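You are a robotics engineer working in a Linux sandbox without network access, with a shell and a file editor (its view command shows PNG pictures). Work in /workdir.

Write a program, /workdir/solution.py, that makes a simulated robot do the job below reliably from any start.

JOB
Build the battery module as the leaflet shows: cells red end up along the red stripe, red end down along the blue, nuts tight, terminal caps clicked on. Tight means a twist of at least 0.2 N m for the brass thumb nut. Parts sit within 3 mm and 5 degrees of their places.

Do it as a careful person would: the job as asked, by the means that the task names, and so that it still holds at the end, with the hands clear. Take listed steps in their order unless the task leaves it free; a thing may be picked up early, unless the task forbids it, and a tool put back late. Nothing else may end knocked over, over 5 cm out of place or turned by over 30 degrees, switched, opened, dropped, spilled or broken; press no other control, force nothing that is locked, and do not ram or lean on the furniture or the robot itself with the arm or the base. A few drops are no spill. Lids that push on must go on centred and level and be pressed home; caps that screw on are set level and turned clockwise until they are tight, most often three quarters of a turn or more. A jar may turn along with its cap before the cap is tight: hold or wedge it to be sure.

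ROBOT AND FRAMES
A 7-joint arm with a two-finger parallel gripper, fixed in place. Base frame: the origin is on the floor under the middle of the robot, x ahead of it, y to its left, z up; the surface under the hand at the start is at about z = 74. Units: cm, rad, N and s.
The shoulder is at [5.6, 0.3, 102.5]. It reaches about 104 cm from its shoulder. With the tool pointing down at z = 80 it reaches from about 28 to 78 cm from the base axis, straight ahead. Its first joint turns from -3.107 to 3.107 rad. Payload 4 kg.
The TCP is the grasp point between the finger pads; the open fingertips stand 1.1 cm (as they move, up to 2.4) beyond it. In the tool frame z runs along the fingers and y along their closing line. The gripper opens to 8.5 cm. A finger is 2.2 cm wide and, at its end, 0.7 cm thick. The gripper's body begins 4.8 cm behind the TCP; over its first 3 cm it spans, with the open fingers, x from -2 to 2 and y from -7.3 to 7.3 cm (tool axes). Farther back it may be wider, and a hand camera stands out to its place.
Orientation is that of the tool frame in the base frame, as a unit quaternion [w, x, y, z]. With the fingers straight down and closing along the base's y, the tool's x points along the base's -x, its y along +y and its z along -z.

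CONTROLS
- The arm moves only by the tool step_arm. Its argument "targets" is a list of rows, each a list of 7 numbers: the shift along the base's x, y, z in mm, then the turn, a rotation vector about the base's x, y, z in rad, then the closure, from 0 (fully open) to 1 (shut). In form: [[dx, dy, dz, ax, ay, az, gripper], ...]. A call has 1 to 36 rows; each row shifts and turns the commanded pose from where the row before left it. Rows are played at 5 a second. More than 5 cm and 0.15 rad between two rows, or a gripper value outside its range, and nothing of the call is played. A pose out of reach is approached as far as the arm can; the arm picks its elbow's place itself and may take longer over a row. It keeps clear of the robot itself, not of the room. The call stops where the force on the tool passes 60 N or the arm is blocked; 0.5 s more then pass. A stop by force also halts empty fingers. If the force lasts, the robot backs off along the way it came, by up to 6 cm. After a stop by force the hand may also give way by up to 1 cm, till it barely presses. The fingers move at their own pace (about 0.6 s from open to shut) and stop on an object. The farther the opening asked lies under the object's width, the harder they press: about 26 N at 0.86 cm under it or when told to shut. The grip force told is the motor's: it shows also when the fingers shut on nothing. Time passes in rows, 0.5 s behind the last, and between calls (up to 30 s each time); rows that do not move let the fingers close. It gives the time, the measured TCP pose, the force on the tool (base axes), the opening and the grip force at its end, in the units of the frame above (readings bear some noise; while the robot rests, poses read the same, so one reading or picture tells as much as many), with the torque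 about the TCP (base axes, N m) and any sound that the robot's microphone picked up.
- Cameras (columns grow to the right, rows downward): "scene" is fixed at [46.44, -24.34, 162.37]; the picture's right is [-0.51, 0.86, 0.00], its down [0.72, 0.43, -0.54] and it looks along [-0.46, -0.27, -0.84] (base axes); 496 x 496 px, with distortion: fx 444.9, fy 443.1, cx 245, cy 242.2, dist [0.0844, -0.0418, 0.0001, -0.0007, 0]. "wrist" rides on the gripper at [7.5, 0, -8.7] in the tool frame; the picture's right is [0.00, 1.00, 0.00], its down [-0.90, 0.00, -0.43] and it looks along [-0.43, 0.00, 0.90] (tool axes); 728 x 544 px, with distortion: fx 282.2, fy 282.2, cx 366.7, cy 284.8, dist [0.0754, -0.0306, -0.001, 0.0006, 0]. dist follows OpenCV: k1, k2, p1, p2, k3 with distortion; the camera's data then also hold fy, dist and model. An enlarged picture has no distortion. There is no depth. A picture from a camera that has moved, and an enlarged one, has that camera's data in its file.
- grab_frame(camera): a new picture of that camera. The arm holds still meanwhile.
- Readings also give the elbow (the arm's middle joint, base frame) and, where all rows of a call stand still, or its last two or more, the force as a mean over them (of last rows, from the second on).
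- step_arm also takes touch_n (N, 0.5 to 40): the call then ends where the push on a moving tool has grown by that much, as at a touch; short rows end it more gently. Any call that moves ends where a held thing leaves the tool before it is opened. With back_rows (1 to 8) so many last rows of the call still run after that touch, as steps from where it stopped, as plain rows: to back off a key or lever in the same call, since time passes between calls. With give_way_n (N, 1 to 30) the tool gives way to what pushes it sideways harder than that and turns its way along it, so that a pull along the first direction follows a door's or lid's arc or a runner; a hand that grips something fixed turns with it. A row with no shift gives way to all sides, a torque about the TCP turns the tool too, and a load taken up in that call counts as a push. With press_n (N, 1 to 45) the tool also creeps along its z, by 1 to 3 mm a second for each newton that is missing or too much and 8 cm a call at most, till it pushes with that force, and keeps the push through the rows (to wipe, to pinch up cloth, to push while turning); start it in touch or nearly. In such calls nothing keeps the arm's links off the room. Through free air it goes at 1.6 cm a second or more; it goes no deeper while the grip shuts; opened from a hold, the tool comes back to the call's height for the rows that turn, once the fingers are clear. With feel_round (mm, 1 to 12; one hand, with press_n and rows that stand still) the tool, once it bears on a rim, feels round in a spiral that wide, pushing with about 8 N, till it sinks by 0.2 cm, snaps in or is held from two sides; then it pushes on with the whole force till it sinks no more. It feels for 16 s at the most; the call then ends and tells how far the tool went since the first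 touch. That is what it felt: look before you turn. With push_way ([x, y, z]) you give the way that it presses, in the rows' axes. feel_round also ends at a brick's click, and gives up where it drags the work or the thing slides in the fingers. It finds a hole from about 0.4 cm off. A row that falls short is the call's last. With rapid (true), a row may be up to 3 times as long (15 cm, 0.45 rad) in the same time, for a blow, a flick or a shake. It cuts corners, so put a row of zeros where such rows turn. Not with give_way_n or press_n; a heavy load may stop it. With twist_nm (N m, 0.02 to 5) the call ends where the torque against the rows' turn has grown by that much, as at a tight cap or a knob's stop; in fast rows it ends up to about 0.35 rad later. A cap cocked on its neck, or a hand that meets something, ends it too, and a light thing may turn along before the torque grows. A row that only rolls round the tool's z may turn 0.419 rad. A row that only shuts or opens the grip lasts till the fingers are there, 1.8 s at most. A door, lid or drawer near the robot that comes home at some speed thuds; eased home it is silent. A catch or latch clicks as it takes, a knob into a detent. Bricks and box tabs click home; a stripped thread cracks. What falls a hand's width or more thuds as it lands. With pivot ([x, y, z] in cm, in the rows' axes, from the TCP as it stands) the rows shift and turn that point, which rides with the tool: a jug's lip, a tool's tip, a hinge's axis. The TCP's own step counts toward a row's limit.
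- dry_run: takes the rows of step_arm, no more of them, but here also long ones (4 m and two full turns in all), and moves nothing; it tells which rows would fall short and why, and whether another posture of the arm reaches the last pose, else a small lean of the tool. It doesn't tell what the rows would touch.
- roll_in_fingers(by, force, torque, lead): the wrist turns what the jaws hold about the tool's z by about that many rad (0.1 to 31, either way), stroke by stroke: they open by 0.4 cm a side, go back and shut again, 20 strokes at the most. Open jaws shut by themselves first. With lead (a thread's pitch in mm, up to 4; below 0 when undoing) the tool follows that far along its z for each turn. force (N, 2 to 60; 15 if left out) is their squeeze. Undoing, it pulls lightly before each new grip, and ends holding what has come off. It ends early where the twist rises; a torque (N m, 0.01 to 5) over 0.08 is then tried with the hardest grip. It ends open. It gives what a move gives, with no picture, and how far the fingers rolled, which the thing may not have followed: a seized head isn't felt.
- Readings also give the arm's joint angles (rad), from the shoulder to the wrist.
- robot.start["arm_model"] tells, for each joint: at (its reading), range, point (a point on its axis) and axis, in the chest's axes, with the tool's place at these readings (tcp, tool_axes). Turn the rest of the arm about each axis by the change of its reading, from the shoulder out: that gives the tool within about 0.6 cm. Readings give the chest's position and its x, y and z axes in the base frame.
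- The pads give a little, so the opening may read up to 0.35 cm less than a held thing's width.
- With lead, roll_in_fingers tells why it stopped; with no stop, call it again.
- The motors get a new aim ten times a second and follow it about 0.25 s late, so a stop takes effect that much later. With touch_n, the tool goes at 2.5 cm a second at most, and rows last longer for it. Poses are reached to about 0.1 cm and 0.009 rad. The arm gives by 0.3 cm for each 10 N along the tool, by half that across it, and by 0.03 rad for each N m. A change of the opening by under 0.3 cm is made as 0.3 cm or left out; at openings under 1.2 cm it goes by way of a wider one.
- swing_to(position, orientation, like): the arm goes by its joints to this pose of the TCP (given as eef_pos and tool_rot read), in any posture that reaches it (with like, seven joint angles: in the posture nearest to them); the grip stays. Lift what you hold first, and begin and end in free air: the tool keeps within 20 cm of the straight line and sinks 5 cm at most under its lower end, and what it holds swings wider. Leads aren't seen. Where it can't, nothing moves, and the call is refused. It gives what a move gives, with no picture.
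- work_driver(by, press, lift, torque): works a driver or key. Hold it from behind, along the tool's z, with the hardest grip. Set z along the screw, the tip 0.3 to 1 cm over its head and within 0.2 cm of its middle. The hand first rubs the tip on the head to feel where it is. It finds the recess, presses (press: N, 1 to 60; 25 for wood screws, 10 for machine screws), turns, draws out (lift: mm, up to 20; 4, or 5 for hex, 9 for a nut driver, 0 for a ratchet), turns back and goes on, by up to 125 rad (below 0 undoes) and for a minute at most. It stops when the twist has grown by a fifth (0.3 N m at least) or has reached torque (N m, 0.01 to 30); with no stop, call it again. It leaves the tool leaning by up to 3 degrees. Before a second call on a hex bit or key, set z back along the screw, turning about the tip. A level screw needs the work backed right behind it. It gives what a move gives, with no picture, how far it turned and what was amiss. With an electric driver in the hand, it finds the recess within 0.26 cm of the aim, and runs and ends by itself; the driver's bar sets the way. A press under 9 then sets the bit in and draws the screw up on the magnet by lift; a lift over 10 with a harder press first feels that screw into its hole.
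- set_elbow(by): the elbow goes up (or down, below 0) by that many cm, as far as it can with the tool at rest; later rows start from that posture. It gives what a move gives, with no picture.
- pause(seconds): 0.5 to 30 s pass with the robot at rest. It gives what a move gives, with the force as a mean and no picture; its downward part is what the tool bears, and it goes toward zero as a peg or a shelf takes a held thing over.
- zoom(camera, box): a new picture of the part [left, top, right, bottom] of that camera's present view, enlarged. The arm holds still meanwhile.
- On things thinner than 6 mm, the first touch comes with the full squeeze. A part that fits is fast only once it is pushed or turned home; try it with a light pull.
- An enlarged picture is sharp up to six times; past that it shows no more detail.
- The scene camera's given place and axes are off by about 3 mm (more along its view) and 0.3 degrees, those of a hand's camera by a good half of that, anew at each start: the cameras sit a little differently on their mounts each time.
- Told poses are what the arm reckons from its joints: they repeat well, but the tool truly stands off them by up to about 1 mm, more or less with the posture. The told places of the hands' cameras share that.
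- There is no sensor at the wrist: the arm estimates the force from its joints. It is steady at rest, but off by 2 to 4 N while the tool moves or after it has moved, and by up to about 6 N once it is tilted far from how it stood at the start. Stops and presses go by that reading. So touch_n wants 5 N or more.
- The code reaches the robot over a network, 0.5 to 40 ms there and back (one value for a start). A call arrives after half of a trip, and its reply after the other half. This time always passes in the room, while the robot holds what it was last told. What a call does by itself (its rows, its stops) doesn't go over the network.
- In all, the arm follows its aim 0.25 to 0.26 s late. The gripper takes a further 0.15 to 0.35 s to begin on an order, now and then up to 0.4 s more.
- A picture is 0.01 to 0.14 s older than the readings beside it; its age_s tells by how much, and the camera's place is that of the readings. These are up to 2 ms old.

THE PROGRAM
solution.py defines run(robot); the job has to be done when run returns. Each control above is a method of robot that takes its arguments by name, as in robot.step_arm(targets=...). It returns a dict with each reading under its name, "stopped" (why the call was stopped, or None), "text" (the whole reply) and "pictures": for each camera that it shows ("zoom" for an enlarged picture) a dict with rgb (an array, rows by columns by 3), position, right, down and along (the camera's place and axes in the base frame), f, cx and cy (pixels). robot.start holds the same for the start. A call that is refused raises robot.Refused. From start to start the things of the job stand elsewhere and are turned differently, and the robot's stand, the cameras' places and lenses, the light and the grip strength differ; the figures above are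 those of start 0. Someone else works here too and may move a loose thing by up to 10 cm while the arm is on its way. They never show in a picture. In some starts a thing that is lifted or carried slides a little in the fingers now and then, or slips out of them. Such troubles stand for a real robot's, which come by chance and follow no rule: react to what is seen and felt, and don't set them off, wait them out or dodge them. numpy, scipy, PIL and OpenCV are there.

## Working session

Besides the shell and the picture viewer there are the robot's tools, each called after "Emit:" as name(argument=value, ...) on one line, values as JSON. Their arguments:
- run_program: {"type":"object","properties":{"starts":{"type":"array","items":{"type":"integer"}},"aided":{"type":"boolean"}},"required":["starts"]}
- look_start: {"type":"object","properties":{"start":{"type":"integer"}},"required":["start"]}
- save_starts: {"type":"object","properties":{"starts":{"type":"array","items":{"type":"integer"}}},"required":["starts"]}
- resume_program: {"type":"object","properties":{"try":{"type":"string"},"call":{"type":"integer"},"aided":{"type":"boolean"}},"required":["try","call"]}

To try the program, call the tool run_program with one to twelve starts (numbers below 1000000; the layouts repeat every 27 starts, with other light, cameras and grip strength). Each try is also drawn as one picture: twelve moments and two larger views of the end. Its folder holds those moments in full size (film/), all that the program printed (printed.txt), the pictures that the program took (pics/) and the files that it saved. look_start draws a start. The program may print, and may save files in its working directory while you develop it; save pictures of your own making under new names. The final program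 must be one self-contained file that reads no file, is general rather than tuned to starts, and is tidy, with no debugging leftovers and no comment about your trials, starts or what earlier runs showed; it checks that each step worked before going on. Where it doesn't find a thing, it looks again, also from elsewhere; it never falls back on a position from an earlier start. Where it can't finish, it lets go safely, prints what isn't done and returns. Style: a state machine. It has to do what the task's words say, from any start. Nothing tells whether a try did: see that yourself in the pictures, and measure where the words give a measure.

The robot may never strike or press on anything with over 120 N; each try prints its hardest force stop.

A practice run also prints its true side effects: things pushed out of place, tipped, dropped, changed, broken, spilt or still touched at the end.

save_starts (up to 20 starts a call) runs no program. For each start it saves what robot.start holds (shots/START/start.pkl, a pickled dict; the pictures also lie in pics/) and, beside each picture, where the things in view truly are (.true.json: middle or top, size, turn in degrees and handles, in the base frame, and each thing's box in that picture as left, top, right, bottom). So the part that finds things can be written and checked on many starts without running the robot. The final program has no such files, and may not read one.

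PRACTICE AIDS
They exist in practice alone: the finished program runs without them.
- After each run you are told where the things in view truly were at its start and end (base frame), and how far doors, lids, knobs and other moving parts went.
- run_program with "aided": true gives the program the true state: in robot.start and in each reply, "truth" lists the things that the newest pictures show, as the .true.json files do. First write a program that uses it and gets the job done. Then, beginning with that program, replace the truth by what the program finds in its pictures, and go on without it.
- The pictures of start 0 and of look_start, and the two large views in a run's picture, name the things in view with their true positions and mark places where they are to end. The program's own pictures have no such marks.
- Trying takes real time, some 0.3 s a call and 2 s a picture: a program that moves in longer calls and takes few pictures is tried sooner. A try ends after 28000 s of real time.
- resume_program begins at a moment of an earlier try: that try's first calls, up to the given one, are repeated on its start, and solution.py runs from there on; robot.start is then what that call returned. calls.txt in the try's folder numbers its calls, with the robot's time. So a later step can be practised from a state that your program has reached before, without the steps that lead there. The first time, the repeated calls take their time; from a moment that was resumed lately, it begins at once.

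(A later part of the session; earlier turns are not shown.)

```bash
cd /workdir && cat src/40_world*
```

```text
# ---------------------------------------------------------------- what lies where

SHOULDER = np.array([6.0, 0.0, 102.5])
OWN_SPACE = 45.0            # radius round the shoulder in which nothing stands but the table
TABLE_TOP = Solids.box((-200, -200, TABLE - 20), (200, 200, TABLE))
SEARCH_ORDER = (['leaflet'], ['base'], ['frame', 'clamp'], ['tray'], ['cell'], ['cooler', 'bar'], ['nut'],
                ['red cap'], ['rack'], ['black cap'])


def reach_of(point):
    return float(np.hypot(point[0] - SHOULDER[0], point[1] - SHOULDER[1]))


def bearing_of(point):
    return float(np.arctan2(point[1] - SHOULDER[1], point[0] - SHOULDER[0]))


def outward(point):
    return unit((point - SHOULDER) * (1, 1, 0))


def convincing(colour, fit):
    return colour > (0.45 if fit.plain else 0.65) and fit.support > 0.3 and colour + fit.support > 1.28


def levelled(kind, T):
    """The pose turned about the part's middle until it lies flat on its nearest side."""
    down = -T[2, :3]
    sides = kind.shape.faces if kind.span else [UP, -UP, unit(down * (1, 1, 0))]
    levelling = turn(shortest_turn(T[:3, :3] @ max(sides, key=down.dot), -UP))
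    return kind.centred(carry(T, kind.middle), levelling @ T[:3, :3])


def reversals(kind, T):
    """The pose itself, then the part turned over or end for end in its place."""
    turns = [UPRIGHT, about_x(np.pi)] + [about_y(np.pi), at(yaw=np.pi)] * int(kind.span > np.pi)
    return [kind.centred(carry(T, kind.middle), (T @ half_turn)[:3, :3]) for half_turn in turns]


def look_alikes(kind, T):
    """The poses in which a part's main body fills about the same room: a round one in any attitude that is level."""
    if kind.span:
        return reversals(kind, T)
    attitudes = [T, UPRIGHT, RED_END_DOWN] + [at(yaw=yaw) @ on_side(0) for yaw in np.arange(12) * np.pi / 6]
    return [kind.centred(carry(T, kind.middle), attitude[:3, :3]) for attitude in attitudes]


def oddness(kind, T):
    """Penalty on the match of a part that does not lie flat."""
    return 0.2 * (lean_between(T, levelled(kind, T)) > 0.08)


def rested(kind, T, eye, solids):
    """The pose moved along the line of sight until the part rests on the table or on a solid; or None."""
    skin = carry(T, kind.shape.skin)
    skin = np.vstack([skin[::len(skin) // 60 + 1], skin[np.argsort(skin[:, 2])[:8]]])
    shifts = np.outer(np.arange(-5, 5, 0.1), unit(carry(T, kind.middle) - eye))
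    gaps, above = ((solids + TABLE_TOP).gap(skin + shifts[:, None] + UP * rise, 0.5) for rise in (0.0, 0.3))
    borne = ((gaps < 0.04) & (above > 0.04)).any(1)
    landings = shifts[1:][borne[1:] & ~borne[:-1] & (gaps[1:].min(1) > -0.35)]
    return shifted(T, min(landings, key=np.linalg.norm)) if len(landings) else None


@dataclass(eq=False)
class Thing:
    name: str
    pose: np.ndarray
    warmth: float = 0.0         # how coppery it has looked
    merit: float = 0.0          # how well it matched when last seen
    sharpness: float = 0.0      # pixels per cm of the picture that it was last measured in
    showing: float = 0.0        # how well it matches in the newest picture
    askew: bool = False         # it is in none of its usual resting poses
    sure: bool = True           # its attitude is beyond doubt

    @property
    def kind(self):
        return KINDS[self.name]

    @property
    def solids(self):
        return self.kind.shape.solids.moved(self.pose)

    @property
    def skin(self):
        return carry(self.pose, self.kind.shape.skin)

    @property
    def middle(self):
        return carry(self.pose, self.kind.middle)


class Ground:
    """A map of the table's top, in squares of 1 cm. Walls and clutter lie outside of what it knows."""
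    CORNER = np.array([-80, -85])

    def __init__(self):
        self.grid = lattice(np.arange(175) + self.CORNER[0], np.arange(171) + self.CORNER[1], TABLE).reshape(171, 175, 3)
        self.bare = np.zeros(self.grid.shape[:2], bool)
        self.inland = self.beyond = None

    @staticmethod
    def depths(mask):
        return cv2.distanceTransform(mask.astype(np.uint8), cv2.DIST_L2, 5)

    def update(self, view, solids):
        pixels = view.project(self.grid)
        seen = view.lookup(view.clear & ~view.cover(solids, 0.8), pixels)
        seen &= np.linalg.norm(self.grid[..., :2] - view.eye[:2], axis=2) < 1.3 * (view.eye[2] - TABLE)
        self.bare[seen] = view.lookup(cv2.dilate(view.colours['table'], np.ones((3, 3))), pixels)[seen] > 0.4
        top = (self.bare | (solids.gap(self.grid, 3.0) < 3.0)).astype(np.uint8)
        top = cv2.morphologyEx(top, cv2.MORPH_CLOSE, np.ones((11, 11), np.uint8)) > 0
        self.inland = self.depths(top)
        self.beyond = self.depths(~top & (np.linalg.norm(self.grid[..., :2] - SHOULDER[:2], axis=2) > OWN_SPACE))

    def values(self, image, points):
        x, y = np.clip(np.rint(np.reshape(points, (-1, 3))[:, :2] - self.CORNER), 0, (174, 170)).astype(int).T
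        return image[y, x]

    def margin(self, points):
        """How far the points are from the edge of the known table top."""
        return self.values(self.inland, points)

    def overhang(self, points):
        """How far the points stand out over what is not known to be free."""
        return float(self.values(self.beyond, points).max())

    def bare_spots(self, vacated):
        """Places on the table, and the radius of bare table round each; the vacated solids count as gone."""
        room = self.depths(self.bare | (vacated.gap(self.grid, 3.0) < 2.0))
        return self.grid[room > 2], room[room > 2]


class World:
    """The things on the table, kept up to date from pictures."""

    def __init__(self):
        self.ground = Ground()
        self.things = []            # all that is on the table, the base included
        self.mounted = []           # parts of the module, with poses in the base's frame
        self.held = None
        self.astray = {}            # kinds that are sought in every attitude, each with poses to try first
        self.mirages = []           # places at which a close look has not borne out a stray part

    def all(self, name):
        return [thing for thing in self.things if thing.name == name]

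    def one(self, name):
        return next(iter(self.all(name)), None)

    def expected(self, name):
        """How many things of a kind should be on the table."""
        return KINDS[name].count - sum(thing.name == name for thing in self.mounted + [self.held] if thing)

    def missing(self, name):
        return max(0, self.expected(name) - len(self.all(name)))

    def unsure(self):
        return [thing for thing in self.things if not thing.sure]

    def lose(self, name, hints=()):
        """From now on, a part of this kind may lie anywhere and in any attitude."""
        self.astray[name], self.mirages = list(itertools.product(hints, (0.4, 1.5))), []

    def drop(self, things):
        self.things = [thing for thing in self.things if thing not in things]

    def shape_of(self, thing):
        """The thing's shape; that of the base includes what is mounted on it."""
        if thing.name != 'base' or not self.mounted:
            return thing.kind.shape
        shape = Shape()
        shape.include(thing.kind.shape, np.eye(4))
        for part in self.mounted:
            shape.include(part.kind.shape, part.pose)
        return shape

    def pieces(self):
        """All things and mounted parts, each where it is in the room."""
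        parts = [Thing(part.name, base.pose @ part.pose) for base in self.all('base') for part in self.mounted]
        return self.things + parts + ([self.held] if self.held else [])

    def solids(self, but=()):
        return sum((piece.solids for piece in self.pieces() if piece not in but), Solids())

    def surroundings(self, thing):
        """The solids of all that is not the thing, or mounted on it."""
        others = self.things + [self.held] if thing.name == 'base' else self.pieces()
        return sum((other.solids for other in others if other and other is not thing), Solids())

    # ---- one thing

    def measure(self, view, thing, slack, blockers, either_way=True):
        """Fits a thing near its pose. It rests on the table, unless it is askew or on the rack."""
        starts = [thing.pose] + ([thing.pose @ at(yaw=np.pi)] if thing.name == 'bar' and either_way else [])
        if thing.askew:
            fits = [fit for start in starts for fit in self.fits_askew(view, thing.kind, start, slack, blockers)]
            return max(fits, key=lambda fit: fit.support - oddness(thing.kind, fit.pose), default=Fit(thing.pose, 0, 1))
        spin = min(0.1, 0.4 * slack / thing.kind.radius ** 0.5) if thing.kind.span else 0
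        if thing.name in ('frame', 'clamp'):
            sigma = [slack, slack, slack, 0.25 * slack, 0.15 * slack, spin]
        else:
            sigma = [slack, slack, 0, 0, 0, 0.2 * slack if abs(thing.pose[2, 2]) < 0.5 else spin]
        fits = [fit_edges(view, self.shape_of(thing), start, np.array(sigma), blockers) for start in starts]
        return max(fits, key=lambda fit: fit.support)

    @staticmethod
    def fits_askew(view, kind, start, slack, blockers):
        """Fits of a part lying flat and leaning. One picture tells its distance badly; what it rests on does."""
        spin = 0.5 * min(slack, 0.5) / kind.shape.solids.halves.max() ** 0.5
        free = fit_edges(view, kind.shape, start, np.array([0.5 * slack, 0.5 * slack, 1.4 * slack, spin, spin, spin]),
                         blockers, axes=view.axes_toward(start[:3, 3]))
        if free.support < 0.3:
            yield free
            return
        for T, lean in ((levelled(kind, start), 0.01), (levelled(kind, free.pose), 0.01), (free.pose, spin / 2)):
            T = rested(kind, T, view.eye, blockers)
            if T is not None:
                yield fit_edges(view, kind.shape, T, np.array([0.15, 0.15, 0.03, lean, lean, spin]), blockers)

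    @staticmethod
    def note_warmth(view, bar, T):
        spots = view.project(carry(T, bar.kind.shape.patches[0][1]))
        warmth = view.lookup(view.colours['warmth'], spots)[view.lookup(view.clear, spots)]
        if len(warmth) > 8:
            bar.warmth = max(bar.warmth, float(np.percentile(warmth, 70)))

    def telling(self, view, thing):
        """Mask of the pixels in which no other known thing has the colour of this one."""
        others = [piece for piece in self.pieces() if piece is not thing]
        patches = [(carry(other.pose, points), colour in HUES[thing.name]) for other in others
                   for colour, points, beside in other.kind.shape.patches if not beside and 'not ' not in colour]
        alike = np.zeros(view.clear.shape, np.uint8)
        margin = lattice((-0.6, 0.6), (-0.6, 0.6), (-0.8, 0.1))
        for points, matches in sorted(patches, key=lambda patch: round(patch[0][:, 2].mean(), 1)):
            view.fill(alike, (points[:, None] + margin * matches).reshape(-1, 3), matches)
        twins = sum((other.solids for other in others if other.name in (thing.name, 'leaflet')), Solids())
        return view.clear & (alike == 0) & ~view.cover(twins, 0.1)

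    def judge(self, view, thing, T, known=None):
        """Colour score of a thing at a pose, and the share of it that is in sight."""
        others = self.solids(but=[thing])
        if known is None:
            known = self.telling(view, thing) if thing.askew else view.clear & ~view.cover(others, 0.1)
        hue = HUES[thing.name][0] if thing.askew else None
        (score,), (share,) = colour_score(view, thing.kind.shape, T, known, hue, others)
        return score, share

    def confirm(self, view, thing):
        """Measures a thing anew. True: it is there; False: it is gone; None: the picture leaves a doubt."""
        score, share = self.judge(view, thing, thing.pose)
        thing.showing = 0.0
        if share < 0.35:
            return None
        fit = self.measure(view, thing, 0.35, self.surroundings(thing), either_way=not thing.askew)
        fitted, _ = self.judge(view, thing, fit.pose)
        sharpness = view.sharpness(thing.middle) * fit.share
        if convincing(fitted, fit):
            if thing.name == 'bar':
                self.note_warmth(view, thing, fit.pose)
            thing.showing = fitted + fit.support + 0.4 * share
            thing.merit = max(thing.merit, thing.showing)
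            moved = distance(fit.pose[:3, 3], thing.pose[:3, 3]) > 0.4 and fitted > score + 0.05
            if moved or sharpness > 0.7 * thing.sharpness:
                thing.pose, thing.sharpness = fit.pose, sharpness
            return True if fit.support > {'cell': 0.3, 'base': 0.6}.get(thing.name, 0.72) else None
        colour, telling = max(score, fitted), sharpness > min(10.0, 0.7 * thing.sharpness)
        gone = colour < 0.3 or (telling and fit.support < 0.7 and (colour < 0.5 or fit.support < 0.25))
        return False if share > 0.5 and gone else None

    def plausible(self, thing):
        if thing.name == 'leaflet':
            return reach_of(thing.pose[:3, 3]) > 65 and thing.pose[:3, 1] @ outward(thing.pose[:3, 3]) > 0.8
        if thing.name in self.astray:
            off_table = reach_of(thing.middle) > 90 or (thing.askew and self.ground.margin(thing.skin).min() < 1)
            if off_table or sum(distance(thing.middle, place) < 1.5 for place in self.mirages) > 1:
                return False
        twins = [other for other in self.pieces() if other.name == thing.name]
        return not thing.askew or all(distance(thing.middle, twin.middle) > 1.3 for twin in twins)

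    def accept(self, view, thing, fit, known=None):
        """Rates a newly fitted thing. Tells whether it matches well enough."""
        thing.pose = fit.pose
        if fit.support < 0.3 or not self.plausible(thing):
            return False
        score, share = self.judge(view, thing, fit.pose, known)
        thing.merit = score + fit.support + 0.4 * share - thing.askew * (0.1 + oddness(thing.kind, fit.pose))
        thing.sharpness, thing.showing = view.sharpness(thing.middle) * fit.share, fit.support
        if thing.name == 'bar':
            self.note_warmth(view, thing, fit.pose)
        return convincing(score, fit) and share > (0.25 if thing.name in ('leaflet', 'rack') else 0.45)

    # ---- the whole picture

    @staticmethod
    def table_region(view):
        """Mask of the table top within the arm's working range."""
        table = ((view.colours['table'] > 0.6) & view.clear).astype(np.uint8)
        table = cv2.morphologyEx(table, cv2.MORPH_OPEN, np.ones((9, 9), np.uint8))
        region = np.zeros_like(table)
        if table.any():
            cv2.fillConvexPoly(region, cv2.convexHull(cv2.findNonZero(table)), 1)
        v, u = np.nonzero(region)
        region[v, u] = np.linalg.norm(view.on_plane(np.c_[u, v], TABLE)[:, :2] - SHOULDER[:2], axis=1) < 104
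        return (region > 0) & view.clear

    def seek(self, view, name, region):
        """Things in their usual resting poses that match where the picture shows something unknown."""
        kind, tray, solids = KINDS[name], self.one('tray'), self.solids()
        known = view.clear & ~view.cover(solids, 0.1)
        starts = [start for rest in kind.rests
                  for start in proposals(view, kind, rest, region & known, known, 2 * self.missing(name) + 1)]
        if name == 'cell' and tray:
            holes = [tray.pose @ at(x, y, 0.4) for x, y in TRAY_HOLES]
            starts = [start for start in starts if tray.solids.gap(carry(start, UP * 3.25) - UP * 2) > 0]
            starts += [hole @ rest for hole in holes for rest in (UPRIGHT, RED_END_DOWN)
                       if all(distance(cell.middle[:2], hole[:2, 3]) > 1.5 for cell in self.all('cell'))]
        things = [Thing(name, start, sure=name not in self.astray) for start in starts]
        return [thing for thing in things
                if self.accept(view, thing, self.measure(view, thing, 0.8 if name == 'frame' else 0.25, solids), known)]

    def seek_strays(self, view, name, region, hints, close=False):
        """Parts of a kind that match in any attitude, also on top of other things. A hint is a pose and its slack."""
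        solids, known = self.solids(), self.telling(view, Thing(name, np.eye(4)))
        starts = stray_proposals(view, KINDS[name], HUES[name][0], solids, region, known, 24 if close else 6, close)
        found = []
        for start, slack in [*itertools.product(starts, [0.5]), *hints]:
            thing = Thing(name, start, askew=True, sure=False)
            thing.pose = self.measure(view, thing, slack, solids).pose
            fit = self.measure(view, thing, 0.3, solids, either_way=False)
            if self.accept(view, thing, fit, known):
                if fit.plain or colour_score(view, thing.kind.shape, thing.pose, known)[1] > 0.3:
                    found.append(thing)
        return found

    @staticmethod
    def same_place(view, a, b):
        if a.name == b.name == 'cell' and not (a.askew or b.askew):
            return distance(a.middle, b.middle) < 1.6
        covers = view.cover(a.solids), view.cover(b.solids)
        return (covers[0] & covers[1]).sum() > 0.4 * min(covers[0].sum(), covers[1].sum())

    def admit(self, view, old, new):
        """Takes in the best matches, as far as there are such parts and each has a place of its own."""
        kept = []
        for thing in sorted(old + new, key=lambda thing: -thing.merit):
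            rivals = [other for other in kept if thing in new or other in new]
            if self.missing(thing.name) and not any(self.same_place(view, thing, other) for other in rivals):
                kept.append(thing)
                self.things.append(thing)

    def update(self, view):
        """Checks what is known against a picture and takes in what is new.

        Things that the picture leaves in doubt compete with what is found in it.
        """
        doubted = []
        for thing in list(self.things):
            there = self.confirm(view, thing)
            if there is False:
                self.things.remove(thing)
            elif there is None and not (thing.askew and thing.sure):
                doubted.append(thing)
        region = self.table_region(view)
        for names in SEARCH_ORDER:
            old = [thing for thing in doubted if thing.name in names]
            self.drop(old)
            new = [thing for name in filter(self.expected, names) for thing in self.seek(view, name, region)]
            for thing in old:
                near = [other for other in new if other.name == thing.name and distance(other.middle, thing.middle) < 14]
                thing.merit -= 0.3 if any(other.merit > thing.showing + 0.1 for other in near) else 0.01
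                for other in near:
                    if distance(other.middle, thing.middle) < 1.5 and other.pose[:3, 2] @ thing.pose[:3, 2] > 0.9:
                        other.warmth, other.sure = max(other.warmth, thing.warmth), thing.sure
            old += [thing for thing in self.things if thing.name in names]
            self.drop(old)
            self.admit(view, old, new)
        self.ground.update(view, self.solids())
        for name, hints in list(self.astray.items()):
            old = [thing for thing in self.all(name) if not thing.sure]
            if old or self.missing(name):
                self.drop(old)
                self.admit(view, old, self.seek_strays(view, name, region, hints))
            elif not any(thing.askew for thing in self.all(name)):
                del self.astray[name]

    def right_way_round(self, view, thing):
        """Turns a part over or end for end, where more of its edges are found and fewer are not."""
        solids = self.solids(but=[thing])
        fits = [(fit, turned) for turned, T in enumerate(reversals(thing.kind, thing.pose))
                for fit in [fit_edges(view, thing.kind.shape, T, np.zeros(6), solids),
                            *self.fits_askew(view, thing.kind, T, 0.3, solids)]]
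        par = 0.72 * max(fit.support for fit, _ in fits)
        evidence = [(fit.support - par) * fit.weight * self.judge(view, thing, fit.pose)[0] for fit, _ in fits]
        fit, turned = fits[np.argmax(evidence)]
        if turned:
            thing.pose, thing.askew = fit.pose, True
            thing.pose = self.measure(view, thing, 0.3, solids, either_way=False).pose

    def pinpoint(self, view, thing):
        """Settles in an enlarged picture how an unsure part lies, or that it is not there."""
        self.things.remove(thing)
        lying = [rested(thing.kind, T, view.eye, self.solids()) for T in look_alikes(thing.kind, thing.pose)]
        hints = [(T, 0.4) for T in [thing.pose] + lying if T is not None] + self.astray.get(thing.name, [])
        found = self.seek(view, thing.name, view.clear) + self.seek_strays(view, thing.name, view.clear, hints, True)
        best = max(found, key=lambda other: other.merit, default=None)
        if not best or best.showing < 0.45:
            self.mirages.append(thing.middle)
            return
        if best.name == 'cooler':       # it is the same either way up
            best.pose = max(reversals(best.kind, best.pose), key=lambda T: T[:3, 2] @ (2 * UP - outward(best.middle)))
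        elif best.name != 'cell':
            self.right_way_round(view, best)
        best.sure, best.warmth = True, max(best.warmth, thing.warmth)
        self.things.append(best)
```

```bash
cd /workdir && cat src/70_job*
```

```text
# ---------------------------------------------------------------- the leaflet's steps

@dataclass(frozen=True)
class Step:
    label: str
    name: str
    place: tuple            # of the middle of the part's underside, in the base's frame
    entry: float            # how far above its seat the part first meets the module
    yaw: float = 0.0
    red_up: bool = True
    copper: bool = False
    tightens: bool = False  # the nut is on its post already
    onward: float = 0.0     # the way along the base's x in which the row of cells grows

    def seats(self, thing):
        """The poses, in the base's frame, in which the part is rightly seated."""
        span = thing.kind.span
        yaws = YAWS if not span else [self.yaw] if self.name == 'bar' else [0, np.pi]
        return [at(*self.place, yaw) @ (UPRIGHT if self.red_up else RED_END_DOWN) for yaw in yaws]

    def preference(self, tool):
        """Extra cost of a tool pose in the base's frame."""
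        if self.name == 'nut':
            return np.inf if tool[2, 2] > -0.9995 else 0.5 * (1 - tool[0, 0] * np.sign(self.place[0]))
        if self.name in ('frame', 'bar'):
            return 0.6 * abs(tool[0, 0])
        return 3.0 * abs(tool[0, 1]) + 0.8 * (1 - self.onward * tool[0, 0]) if self.name == 'cell' else 0.0


def leaflet_steps(base):
    """The steps in the leaflet's order.

    Both nuts are run down before either is tightened: a lone tight nut would tip the clamp plate.
    """
    outward = np.sign(base[:2, 0] @ (base[:2, 3] - SHOULDER[:2])) or 1
    row = list(enumerate((x * outward for x in (-3.9, -1.3, 1.3, 3.9)), 1))
    return [Step('cooling plate', 'cooler', (0, 0, 3.6), 0.9),
            *(Step(f'cell {n} on the blue side', 'cell', (x, 1.8, 1.5), 2.1, red_up=False, onward=outward)
              for n, x in row),
            *(Step(f'cell {n} on the red side', 'cell', (x, -1.8, 1.5), 2.1, onward=outward) for n, x in row),
            Step('upper frame', 'frame', (0, 0, 7.0), 3.0),
            Step('copper bus bar', 'bar', (0, 1.8, 8.0), 0.2, yaw=np.pi, copper=True),
            Step('nickel bus bar', 'bar', (0, -1.8, 8.0), 0.2),
            Step('clamp plate', 'clamp', (0, 0, 8.3), 2.3),
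            Step('first nut', 'nut', (POST_X, 0, 9.1), 0.9),
            Step('second nut', 'nut', (-POST_X, 0, 9.1), 0.9),
            Step('tightening of the second nut', 'nut', (-POST_X, 0, 9.05), 0.9, tightens=True),
            Step('tightening of the first nut', 'nut', (POST_X, 0, 9.05), 0.9, tightens=True),
            Step('red cap', 'red cap', (2.6, -1.8, 9.55), 1.0),
            Step('black cap', 'black cap', (-2.6, 1.8, 9.55), 1.0)]


# ---------------------------------------------------------------- the state machine

COPPER_WARMTH = 0.35
NUT_TWISTS = (0.32, 0.32, 0.32, 0.28, 0.28, 0.25, 0.25, 0.25)       # N m; a weak grip slips at the higher ones
RUN_DOWN = 27.0             # turn that takes a nut from the start of its thread to just above the plate
PATIENCE = 200              # states that one step may take; a setback counts as ten


class Job:
    """Each state is a method that returns the next state."""

    def __init__(self, robot):
        self.robot = robot
        self.arm = Arm(robot)
        self.eye = Eye(robot, self.arm)
        self.world = World()
        self.planner = Planner(self.world, self.arm)
        scene = View(robot.start['pictures']['scene'])
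        self.world.ground.update(scene, Solids())
        self.bearing = bearing_of(scene.on_plane(scene.centre[None], TABLE)[0])
        self.reset()

    def reset(self):
        self.steps = leaflet_steps(np.eye(4))
        self.ready = False          # the base stands well and the camera is calibrated
        self.plan = None
        self.in_hand = None         # pose of the held part in the tool's frame
        self.site = None            # pose of the module as seen from where the hand is
        self.fumbles = 0            # tries in a row at taking a part
        self.misses = 0             # tries at seating the held part
        self.lookouts = iter(())    # poses from which a stray part is yet to be sought
        self.patience = PATIENCE

    def run(self):
        state = self.survey
        while state:
            self.patience -= 1
            try:
                state = state() if self.patience > 0 else self.give_up()
            except Exception as setback:
                print(f'Setback in {state.__name__}: {setback}')
                self.patience -= 10
                self.planner.shunned.append(self.arm.pose)
                state = self.recover

    @property
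    def step(self):
        return self.steps[0]

    @property
    def base(self):
        if not self.world.one('base'):
            raise Setback('the base is not where it was')
        return self.world.one('base')

    # ---- moving and looking

    def carry_along(self):
        if self.world.held:
            self.world.held.pose = self.arm.pose @ self.in_hand

    def load(self):
        """Points on the held part, in the tool's frame."""
        return carry(self.in_hand, self.world.held.kind.shape.skin) if self.world.held else np.zeros((0, 3))

    def travel(self, goal):
        opening = max(self.arm.opening, FULL_OPENING * (1 - self.arm.closure))
        self.arm.follow(self.planner.way(self.arm.aim, goal, opening, self.load()))
        self.carry_along()

    def rise(self, height=SAFE_HEIGHT):
        """Goes straight up until the fingers and their load are at this height above the table."""
        arm = self.arm
        lowest = carry(arm.aim, np.vstack([*finger_solids(arm.opening).hulls(), self.load()]))[:, 2].min()
        if lowest < TABLE + height:
            arm.follow([within_reach(T) for T in line(arm.aim, shifted(arm.aim, UP * (TABLE + height - lowest)))])
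        self.carry_along()

    def withdraw(self, height=SAFE_HEIGHT):
        """Takes the empty hand up, opens it and looks down."""
        self.rise(height)
        if self.arm.wound:
            self.arm.unwind()
        self.arm.grip(FULL_OPENING)
        return self.look()

    def look(self):
        view = self.eye.wide()
        self.world.update(view)
        return view

    def look_from(self, tool):
        self.arm.ask_opening(FULL_OPENING)
        self.travel(tool)
        return self.look()

    def above(self, tool):
        """The pose over a tool pose in which the open hand is clear of everything."""
        above = within_reach(shifted(tool, UP * max(5.0, TABLE + 10.8 - tool[2, 3])))
        while hand_room(above, FULL_OPENING, self.world.solids()) < 0.7 and above[2, 3] < TABLE + 25:
            above = within_reach(shifted(above, UP))
        return above

    def look_from_above(self, tool):
        """Takes a picture from above a tool pose, unless the hand is there already. Tells whether it did."""
        above = self.above(tool)
        if distance(above[:3, 3], self.arm.pose[:3, 3]) < 2.5 and lean_between(above, self.arm.pose) < 0.4:
            return False
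        self.look_from(above)
        return True

    def overviews(self):
        """Poses from which the table is seen, the likeliest first."""
        for reach, tilt, height, turns in ((44, 0.45, 34, (-0.33, 0.33)), (32, 0.2, 30, (0.3, -0.3)),
                                           (58, 0.4, 28, (-0.4, 0, 0.4)), (44, 0.4, 34, (0.8, -0.8, -1.3, 1.3))):
            for bearing in np.clip(self.bearing + np.array(turns), -3.0, 3.0):
                tool = pose(polar(reach, bearing, TABLE + height), pointing_down(bearing, tilt))
                if self.planner.overhang(tool) < 5:
                    yield tool

    def search(self, found, most=None):
        """Looks from one place after another until found() holds."""
        for tool in itertools.islice(self.overviews(), most):
            if found():
                break
            self.look_from(tool)
        return found()

    def locate_module(self, view):
        """Measures the module from where the hand is, since the arm's reckoning is a little off in each posture.

        Tells whether the picture, as far as it shows the module, agrees with the result.
        """
        base = self.base
        for slack in (0.08, 0.25):
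            sigma = np.array([slack, slack, 0.04, 0.001, 0.001, slack / 16])
            fit = fit_edges(view, self.world.shape_of(base), base.pose, sigma, self.world.surroundings(base))
            if fit.support > 0.45:
                self.site = fit.pose
                return True
        self.site = base.pose
        return fit.share < 0.1

    # ---- getting ready

    def survey(self):
        self.arm.grip(FULL_OPENING)
        self.arm.swing(wrap(self.bearing - 0.33))
        self.search(lambda: not any(self.world.missing(name) for name in KINDS), most=4)
        if not self.search(lambda: self.world.one('base')):
            raise Setback('the base was not found')
        self.bearing = bearing_of(self.base.middle)
        return self.choose

    def move_base(self):
        """Slides the base to where the hand can stand upright over all of it. Parts in its way are moved first."""
        base, arm = self.base, self.arm
        site = self.planner.new_site(base)
        if site is None:
            self.look_from(self.planner.vantage(base.skin[::20], but=[base]))
            raise Setback('there is no free place for the base')
        grip, goal, self.planner.track, blockers = site
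        if blockers:
            self.plan = next(filter(None, map(self.plan_for, blockers)), None)
            if self.plan is None:
                raise Setback('the way of the base cannot be cleared')
            return self.approach
        if self.look_from_above(grip.tool):
            return self.choose
        self.reach_down(grip.tool, grip.opening, 1.5)
        self.squeeze(grip)
        try:
            arm.play([T @ inverse(grip.in_hand) for T in line(base.pose, goal, 0.8)])
            reached = arm.pose @ grip.in_hand
            base.pose, base.sharpness = at(*reached[:2, 3], TABLE, yaw_of(reached)), 0.0
        finally:
            arm.grip(grip.opening)
        self.withdraw()
        return self.choose

    def calibrate(self):
        """Finds how the camera truly sits, from three views of the base."""
        base, views = self.base, []
        for turned in (-1.3, 0.0, 1.3):
            yaw = bearing_of(base.middle) + turned
            self.travel(within_reach(pose(base.pose[:3, 3] + UP * 15.5, pointing_down(yaw))))
            if not self.world.confirm(self.eye.wide(), base):
                raise Setback('the base is not where it was')
            views.append(self.eye.close_up(np.vstack(base.solids.hulls())))
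        for _ in range(2):
            fits = [fit_edges(view, base.kind.shape, base.pose, np.array([0.25, 0.25, 0.15, 0.004, 0.004, 0.02]),
                              self.world.surroundings(base)) for view in views]
            if min(fit.support for fit in fits) < 0.5:
                raise Setback('the base was not seen well')
            correction, T = calibrate(views, fits)
            base.pose = at(*T[:2, 3], TABLE, yaw_of(T))
        self.eye.correction = correction
        for thing in self.world.things:
            thing.sharpness = 0.0
        self.steps, self.ready, self.planner.track = leaflet_steps(base.pose), True, Solids()
        return self.choose

    # ---- parts that have gone astray

    def lose(self, name, *hints):
        """Begins a search for a part that may lie anywhere and in any attitude, likeliest near the hints."""
        self.world.lose(name, hints)
        self.lookouts = self.hiding_places(hints)

    def hiding_places(self, hints):
        """Poses that look at the hints, over the whole table, and then in between the larger things."""
        for hint in hints[:1] * 2:
            yield self.planner.vantage(circle(*hint[:2, 3], TABLE + 1, 6.0, 12))
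        yield from itertools.islice(self.overviews(), 2)
        shelters = [thing for name in ('base', 'tray', 'rack') for thing in self.world.all(name)]
        for thing in sorted(shelters, key=lambda thing: distance(thing.middle, (hints or [self.arm.pose])[0][:3, 3])):
            for _ in range(4):
                yield self.planner.vantage(thing.skin[::20], but=self.world.things)

    def examine(self):
        """Looks closely at a part whose attitude is in doubt."""
        doubted = self.world.unsure()[0]
        self.look_from(self.planner.vantage(doubted.skin[::len(doubted.skin) // 40], but=[doubted]))
        for thing in self.world.unsure():
            if distance(thing.middle, doubted.middle) < 3:
                self.world.pinpoint(self.eye.close_up(np.vstack(thing.solids.hulls(1.0))), thing)
        return self.choose

    # ---- choosing a part and a grip

    def suitable(self):
        """The loose parts that could serve the present step."""
        things = self.world.all(self.step.name)
        return [thing for thing in things if thing.warmth > COPPER_WARMTH] if self.step.copper else things

    def turning(self, thing):
        """By how many quarter turns a part is off the attitude that the step needs; -1 for one that is askew."""
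        return -1 if thing.askew else 1 - round(thing.pose[2, 2]) * (1 if self.step.red_up else -1)

    def plan_for(self, thing):
        """What to do next with this part: mount it, turn it, bring it nearer or take it out of the way."""
        planner, step, base = self.planner, self.step, self.base

        def mounting():
            plan = planner.mount(thing, step, base)
            return plan.cost if plan else np.inf

        if not self.ready or thing not in self.suitable():
            standing = not thing.askew and abs(thing.pose[2, 2]) > 0.9
            return (standing and planner.relocate(thing, upright_grips(thing))) or planner.righting(thing, True)
        if self.turning(thing) == 0:
            plan = planner.mount(thing, step, base) or planner.relocate(thing, upright_grips(thing), mounting)
            if plan or thing.kind.span:
                return plan
        return planner.righting(thing, step.red_up, mounting)

    def best_plan(self):
        """The easiest plan for a part that is askew, else for one of those that need least turning."""
        things = sorted(self.suitable(), key=lambda thing: -self.world.solids(but=[thing]).gap(thing.middle + UP, 8.0))
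        for turning in (-1, 0, 1, 2):
            plans = (self.plan_for(thing) for thing in things if self.turning(thing) == turning)
            plans = list(itertools.islice(filter(None, plans), 1 if turning else 3))
            if plans:
                return min(plans, key=lambda plan: plan.cost)
        return None

    def choose(self):
        world = self.world
        if not self.steps:
            return self.finish
        if not self.search(lambda: world.one('base')):
            raise Setback('the base was not found')
        if self.mounted_part():
            return self.tighten if self.step.tightens else self.verify
< truncated lines 329-425 >
...idth - 0.45 < arm.opening < grip.width + 0.2:
            opening = arm.opening
            arm.grip(grip.opening)
            raise Setback(f'the fingers closed to {opening} cm, not on the part')

    def approach(self):
        """Looks at the part from where the hand is to come down, and plans anew until that place holds good."""
        planned, grip = self.plan.thing, self.plan.grip
        if not self.look_from_above(shifted(grip.tool, 4.5 * (grip.way - UP))):
            return self.take
        thing = min(self.world.all(planned.name), key=lambda thing: distance(thing.middle, planned.middle), default=None)
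        if thing is None or distance(thing.middle, planned.middle) > 3 or not thing.sure:
            return self.choose
        self.plan = self.plan_for(thing)
        return self.approach if self.plan else self.choose

    def lift(self, thing, grip):
        """Lifts the gripped part. One that is askew may be caught under something, and is lifted by touch."""
        arm = self.arm
        off_centre = carry(inverse(arm.pose) @ thing.pose, grip.centre) - carry(grip.in_hand, grip.centre)
        self.in_hand, self.misses = shifted(grip.in_hand, off_centre * (1, 0, 1)), 0
        self.world.drop([thing])
        self.world.held = thing
        if not thing.askew:
            arm.go(shifted(arm.aim, UP * grip.lift), pace=1.5)
        elif arm.feel(shifted(arm.aim, grip.way * grip.lift), 14):
            self.world.things.append(self.let_go(grip.opening - grip.width))
            raise Setback('the part is caught')

    def take(self):
        thing, grip, arm = self.plan.thing, self.plan.grip, self.arm
        self.fumbles += 1
        try:
            self.reach_down(grip.tool, grip.opening, min(grip.lift + 1.0, 4.5), grip.way)
            self.centre_on(thing, grip)
            self.squeeze(grip)
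            self.lift(thing, grip)
        except Setback:
            if not self.world.held:
                thing.sure = False
                self.lose(thing.name, thing.pose)
            arm.play(line(arm.aim, shifted(arm.aim, grip.way * 4.5)))
            raise
        self.fumbles = 0
        return self.bring if self.plan.mounts else self.set_down

    def measure_held(self, view):
        """Measures how the part sits in the fingers: as before, slid or turned. Tells whether it was seen."""
        held, tool, grip = self.world.held, self.arm.pose, self.plan.grip
        self.carry_along()
        ahead = unit(np.cross(tool[:3, 1], -UP))
        axes = np.column_stack([ahead, tool[:3, 1], np.cross(ahead, tool[:3, 1])])
        pivot, blockers = carry(held.pose, grip.centre), self.world.solids(but=[held])
        spin = float(HOLDS[held.name].is_round and held.kind.span > 0)
        lean = 0.02 if held.kind.radius > 2 or held.name == 'cell' else 0.002

        def fitted(slide, pitch, *sigma):
            start = shifted(nudged(held.pose, (0, 0, 0, 0, pitch, 0), pivot, axes)[0], slide)
            return fit_edges(view, held.kind.shape, start, np.array(sigma), blockers, pivot=pivot + slide, axes=axes)

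        fit = fitted(0, 0, 0.012, 0.04, 0.3, lean / 2, lean, 0.004 + 0.03 * spin)
        slides = [(0, 0), (0.9 * axes[:, 2], 0), (-0.9 * tool[:3, :3] @ grip.tool[2, :3], 0)]
        for slide, pitch in slides + [(0, pitch) for pitch in (0.3, -0.3, 0.6, -0.6, 0.9, -0.9)]:
            loose = fitted(slide, pitch, 0.3, 0.05, 0.4, 2 * lean, 0.12, 0.004 + 0.1 * spin)
            fit = loose if loose.support > max(0.42, fit.support) + (0.08 if lean > 0.01 else 0.15) else fit
            if fit.support > 0.55:
                break
        if fit.support < 0.4:
            return False
        held.pose, self.in_hand = fit.pose, inverse(tool) @ fit.pose
        return True

    def let_go(self, play):
        self.arm.grip(self.plan.grip.width + play)
        held, self.world.held = self.world.held, None
        return held

    def set_down(self):
        """Puts the held part down on the table, by touch."""
        goal, arm, held = self.plan.goal, self.arm, self.world.held
        self.travel(within_reach(shifted(goal, UP * 4.5) @ inverse(self.in_hand)))
        view = self.eye.wide()
        seen = self.measure_held(view)
        self.world.update(view)
        others, tool = self.world.solids(but=[held]), goal @ inverse(self.in_hand)
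        if others.gap(carry(goal, held.kind.shape.skin)).min() < 0.5:
            raise Setback('the free place is taken')
        if not np.isfinite(strain(tool, STRETCH + 0.5)) or hand_room(shifted(tool, UP / 2), arm.opening, others) < 0:
            raise Setback('the part has turned in the fingers')
        if not arm.feel(shifted(tool, UP * 0.9), 9):
            arm.feel(shifted(tool, -UP * 0.2), 6, pace=0.2)
        as_planned = seen and arm.pose[2, 3] < tool[2, 3] + 0.5 and not held.askew and not self.misses
        self.world.things.append(self.let_go(1.0))
        held.pose, held.sharpness = shifted(goal, UP * (TABLE - carry(goal, held.kind.shape.skin)[:, 2].min())), 0.0
        held.askew = all(abs(rest[2, 2] - goal[2, 2]) > 0.02 for rest in held.kind.rests)
        held.sure = as_planned and not held.askew
        if not held.sure:
            self.lose(held.name, held.pose)
        self.withdraw(8.5)
        return self.choose

    # ---- mounting it

    def over_seat(self, rise=0.0, aside=0.0):
        """The tool pose that holds the part so far above and beside its seat."""
        return self.site @ at(y=aside, z=rise) @ self.plan.goal @ inverse(self.in_hand)

    def height_left(self):
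        return self.arm.pose[2, 3] - self.over_seat()[2, 3]

    def check_grip(self, view):
        """Makes sure that the part can still be seated as it sits in the fingers."""
        if not self.measure_held(view):
            raise Setback('the part was not seen in the fingers')
        tool, held = self.over_seat(), self.world.held
        room = hand_room(tool, self.plan.grip.width + 0.5, self.world.solids(but=[held]))
        askew = held.name == 'nut' and (np.hypot(*self.in_hand[:2, 3]) > 0.16 or tool[2, 2] > -0.9994)
        if askew or room < -0.05 or not np.isfinite(strain(tool, STRETCH + 0.7)):
            raise Setback('the part has shifted in the fingers')

    def bring(self):
        """Carries the part over the module and looks at both."""
        self.site = self.base.pose
        self.travel(within_reach(self.over_seat(max(SAFE_HEIGHT - 0.7 - self.step.place[2], self.step.entry + 1.2))))
        view = self.eye.wide()
        self.check_grip(view)
        self.world.update(view)
        moved = distance(self.site[:3, 3], self.base.pose[:3, 3]) > 1.0
        self.site = self.base.pose
        return self.bring if moved else self.align

    def align(self):
        """Brings the part to just above its seat, by pictures that show both."""
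        step, arm, held = self.step, self.arm, self.world.held
        rise = step.entry + 0.55
        aside = 0.2 * np.sign(step.place[1]) if step.name == 'cell' else 0.0
        arm.go(within_reach(self.over_seat(max(rise, self.height_left()), aside)), 0.07)
        if arm.feel(self.over_seat(rise, aside), 9):
            raise Setback('the part met something above its seat')
        for _ in range(4):
            self.carry_along()
            target = carry(self.site, circle(*step.place[:2], step.place[2] + step.entry, 3.0, 8))
            view = self.eye.close_up(np.vstack(held.solids.hulls(0.6) + [target]))
            self.check_grip(view)
            if not self.locate_module(view):
                raise Setback('the module is not where it was')
            corners = carry(self.in_hand, np.vstack(held.kind.shape.solids.hulls()))
            miss = carry(self.over_seat(rise, aside), corners) - carry(arm.pose, corners)
            if np.linalg.norm(miss[:, :2], axis=1).max() < 0.15:
                arm.go(self.over_seat(rise), 0.04)
                return self.screw if step.name == 'nut' else self.insert
            arm.go(self.over_seat(rise, aside), 0.05)
        raise Setback('the part could not be lined up')

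    def insert(self):
        """Lowers the part into its seat, feeling round for it after a miss. A cap is pressed until it snaps on."""
        arm, is_cap = self.arm, 'cap' in self.step.name
        force = 26 + 4 * self.misses if is_cap else 10 + 3 * self.misses
        arm.feel(self.over_seat(-0.03 * force), force, pace=0.2)
        if self.misses and self.height_left() > self.step.entry - 0.4 and not is_cap:
            arm.feel_round(10)
        if self.height_left() < 0.25 and (not is_cap or arm.snapped):
            return self.release
        self.misses += 1
        arm.go(self.over_seat(self.step.entry + 0.55))
        if self.misses > 2:
            raise Setback('the part does not go in')
        return self.align

    def screw(self):
        """Sets the nut on its post and runs it down to just above the clamp plate."""
        arm, turned = self.arm, 0.0
        arm.feel(self.over_seat(0.35), 6, pace=0.1)
        if self.height_left() > 0.82:
            raise Setback('the nut does not go onto its post')
        self.world.held, nut = None, self.world.held
        while turned < RUN_DOWN - 1:
            turned += arm.roll(RUN_DOWN - turned, force=15)
            if 'shut on nothing' in arm.text:
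                self.lose(nut.name, self.site @ self.plan.goal)
                raise Setback('the nut has not taken the thread')
            if arm.reading['stopped']:
                break
        self.world.held = nut
        return self.release

    def release(self):
        part = self.let_go(1.2 if self.step.name == 'nut' else 0.55)
        part.pose = self.plan.goal
        self.world.mounted.append(part)
        return self.verify

    def mounted_part(self):
        """The part that sits at the present step's place, or None."""
        return next((part for part in self.world.mounted
                     if part.name == self.step.name and distance(part.pose[:2, 3], self.step.place[:2]) < 1), None)

    def tighten(self):
        """Turns a nut that is on its post until the twist has shown twice that it is tight."""
        arm, nut = self.arm, self.mounted_part()

        def tool(site):
            tools = [grip.tool for grip in upright_grips(Thing('nut', site @ nut.pose), tilts=(0,))]
            return min(tools, key=lambda T: self.planner.effort(T, 0) + self.step.preference(inverse(site) @ T))

        self.look_from_above(tool(self.base.pose))
        self.reach_down(shifted(tool(self.base.pose), UP * 1.8), 3.8)
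        if not self.locate_module(self.eye.wide()):
            raise Setback('the module is not where it was')
        self.reach_down(shifted(tool(self.site), UP * 0.1), 3.8)
        stops = 0
        for twist in NUT_TWISTS:
            arm.roll(3 if stops else 15, force=30, torque=twist)
            stops += arm.twist_reached(twist) >= min(NUT_TWISTS)
            if stops == 2:
                nut.pose = at(*self.step.place)
                return self.verify
            if 'shut on nothing' in arm.text:
                break
        self.check_seated(nut)
        raise Setback('the nut did not come tight')

    def in_place(self, view, part, least_support):
        """Whether a picture shows a mounted part on its seat. A nut that is not yet tight may stand a little higher."""
        self.locate_module(view)
        seat = self.site @ part.pose
        self.world.mounted.remove(part)
        fit = fit_edges(view, part.kind.shape, seat, np.array([0.03, 0.03, 0.25, 0.01, 0.01, 0.005]), self.world.solids())
        self.world.mounted.append(part)
        proud, loose_nut = fit.pose[2, 3] - seat[2, 3], part.name == 'nut' and not self.step.tightens
        if fit.support < least_support or not -0.35 < proud < (0.6 if loose_nut else 0.35):
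            return False
        part.pose = shifted(part.pose, UP * max(proud - 0.15, 0) * loose_nut)
        return True

    def second_look(self, part):
        """An enlarged picture of a mounted part, from a new side."""
        edges = carry(self.base.pose @ part.pose, part.kind.shape.edges[::4, :3])
        self.travel(self.planner.vantage(edges))
        return self.eye.close_up(np.vstack([edges - 2.0, edges + 2.0]))

    def check_seated(self, part):
        """Checks in a picture, and in doubt in two more, that a mounted part sits in its place."""
        if not (self.in_place(self.withdraw(SAFE_HEIGHT + 1.5), part, 0.4)
                or any(self.in_place(self.second_look(part), part, 0.5) for _ in range(2))):
            self.world.mounted.remove(part)
            self.lose(part.name, self.site @ part.pose)
            if self.step.tightens:
                self.steps.insert(0, replace(self.step, label='nut', tightens=False))
            raise Setback(f'the {self.step.label} is not in its place')

    def verify(self):
        self.check_seated(self.mounted_part())
        self.steps.pop(0)
        self.patience, self.planner.shunned, self.planner.visited = PATIENCE, [], []
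        return self.choose

    # ---- troubles and the end

    def holds_part(self):
        """Whether the part is still in the fingers. If it is not, the search for it begins."""
        held, plan = self.world.held, self.plan
        if held and (self.arm.opening < plan.grip.width - 0.5 or 'left the tool' in self.arm.text):
            self.carry_along()
            self.world.held = None
            fallen = shifted(held.pose, UP * (TABLE - held.skin[:, 2].min()))
            self.lose(held.name, fallen, *([self.base.pose @ plan.goal] if plan.mounts else []))
        return self.world.held is not None

    def recover(self):
        """Gets the hand clear and looks anew. A part that is still held is set aside, to be taken afresh."""
        holding = self.holds_part()
        if self.arm.wound and abs(self.arm.reading['joint angles'][2]) > 1.2:
            self.rise(20)
            self.arm.swing(self.bearing)
        if not holding:
            self.withdraw()
            return self.choose if self.world.things else self.survey
        self.rise()
        plan = self.planner.setting_aside(self.world.held, replace(self.plan.grip, in_hand=self.in_hand), self.step.red_up)
        if plan is None:
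            raise Setback('there is no place to set the part aside')
        self.plan = plan
        return self.set_down

    def give_up(self):
        """Lets go safely and tells what is left."""
        try:
            if self.holds_part():
                self.recover()()
            self.rise(20)
        except (Setback, self.robot.Refused):
            self.arm.play(line(self.arm.aim, shifted(self.arm.aim, -UP * 15), 0.5), touch_n=6)
            self.arm.grip(self.arm.opening + 1.0)
            self.arm.play([shifted(self.arm.aim, UP * 12)])
        print('Not done: ' + ', '.join(step.label for step in self.steps))

    def finish(self):
        self.rise(20)
        print('The module is built.')


def run(robot):
    Job(robot).run()
```

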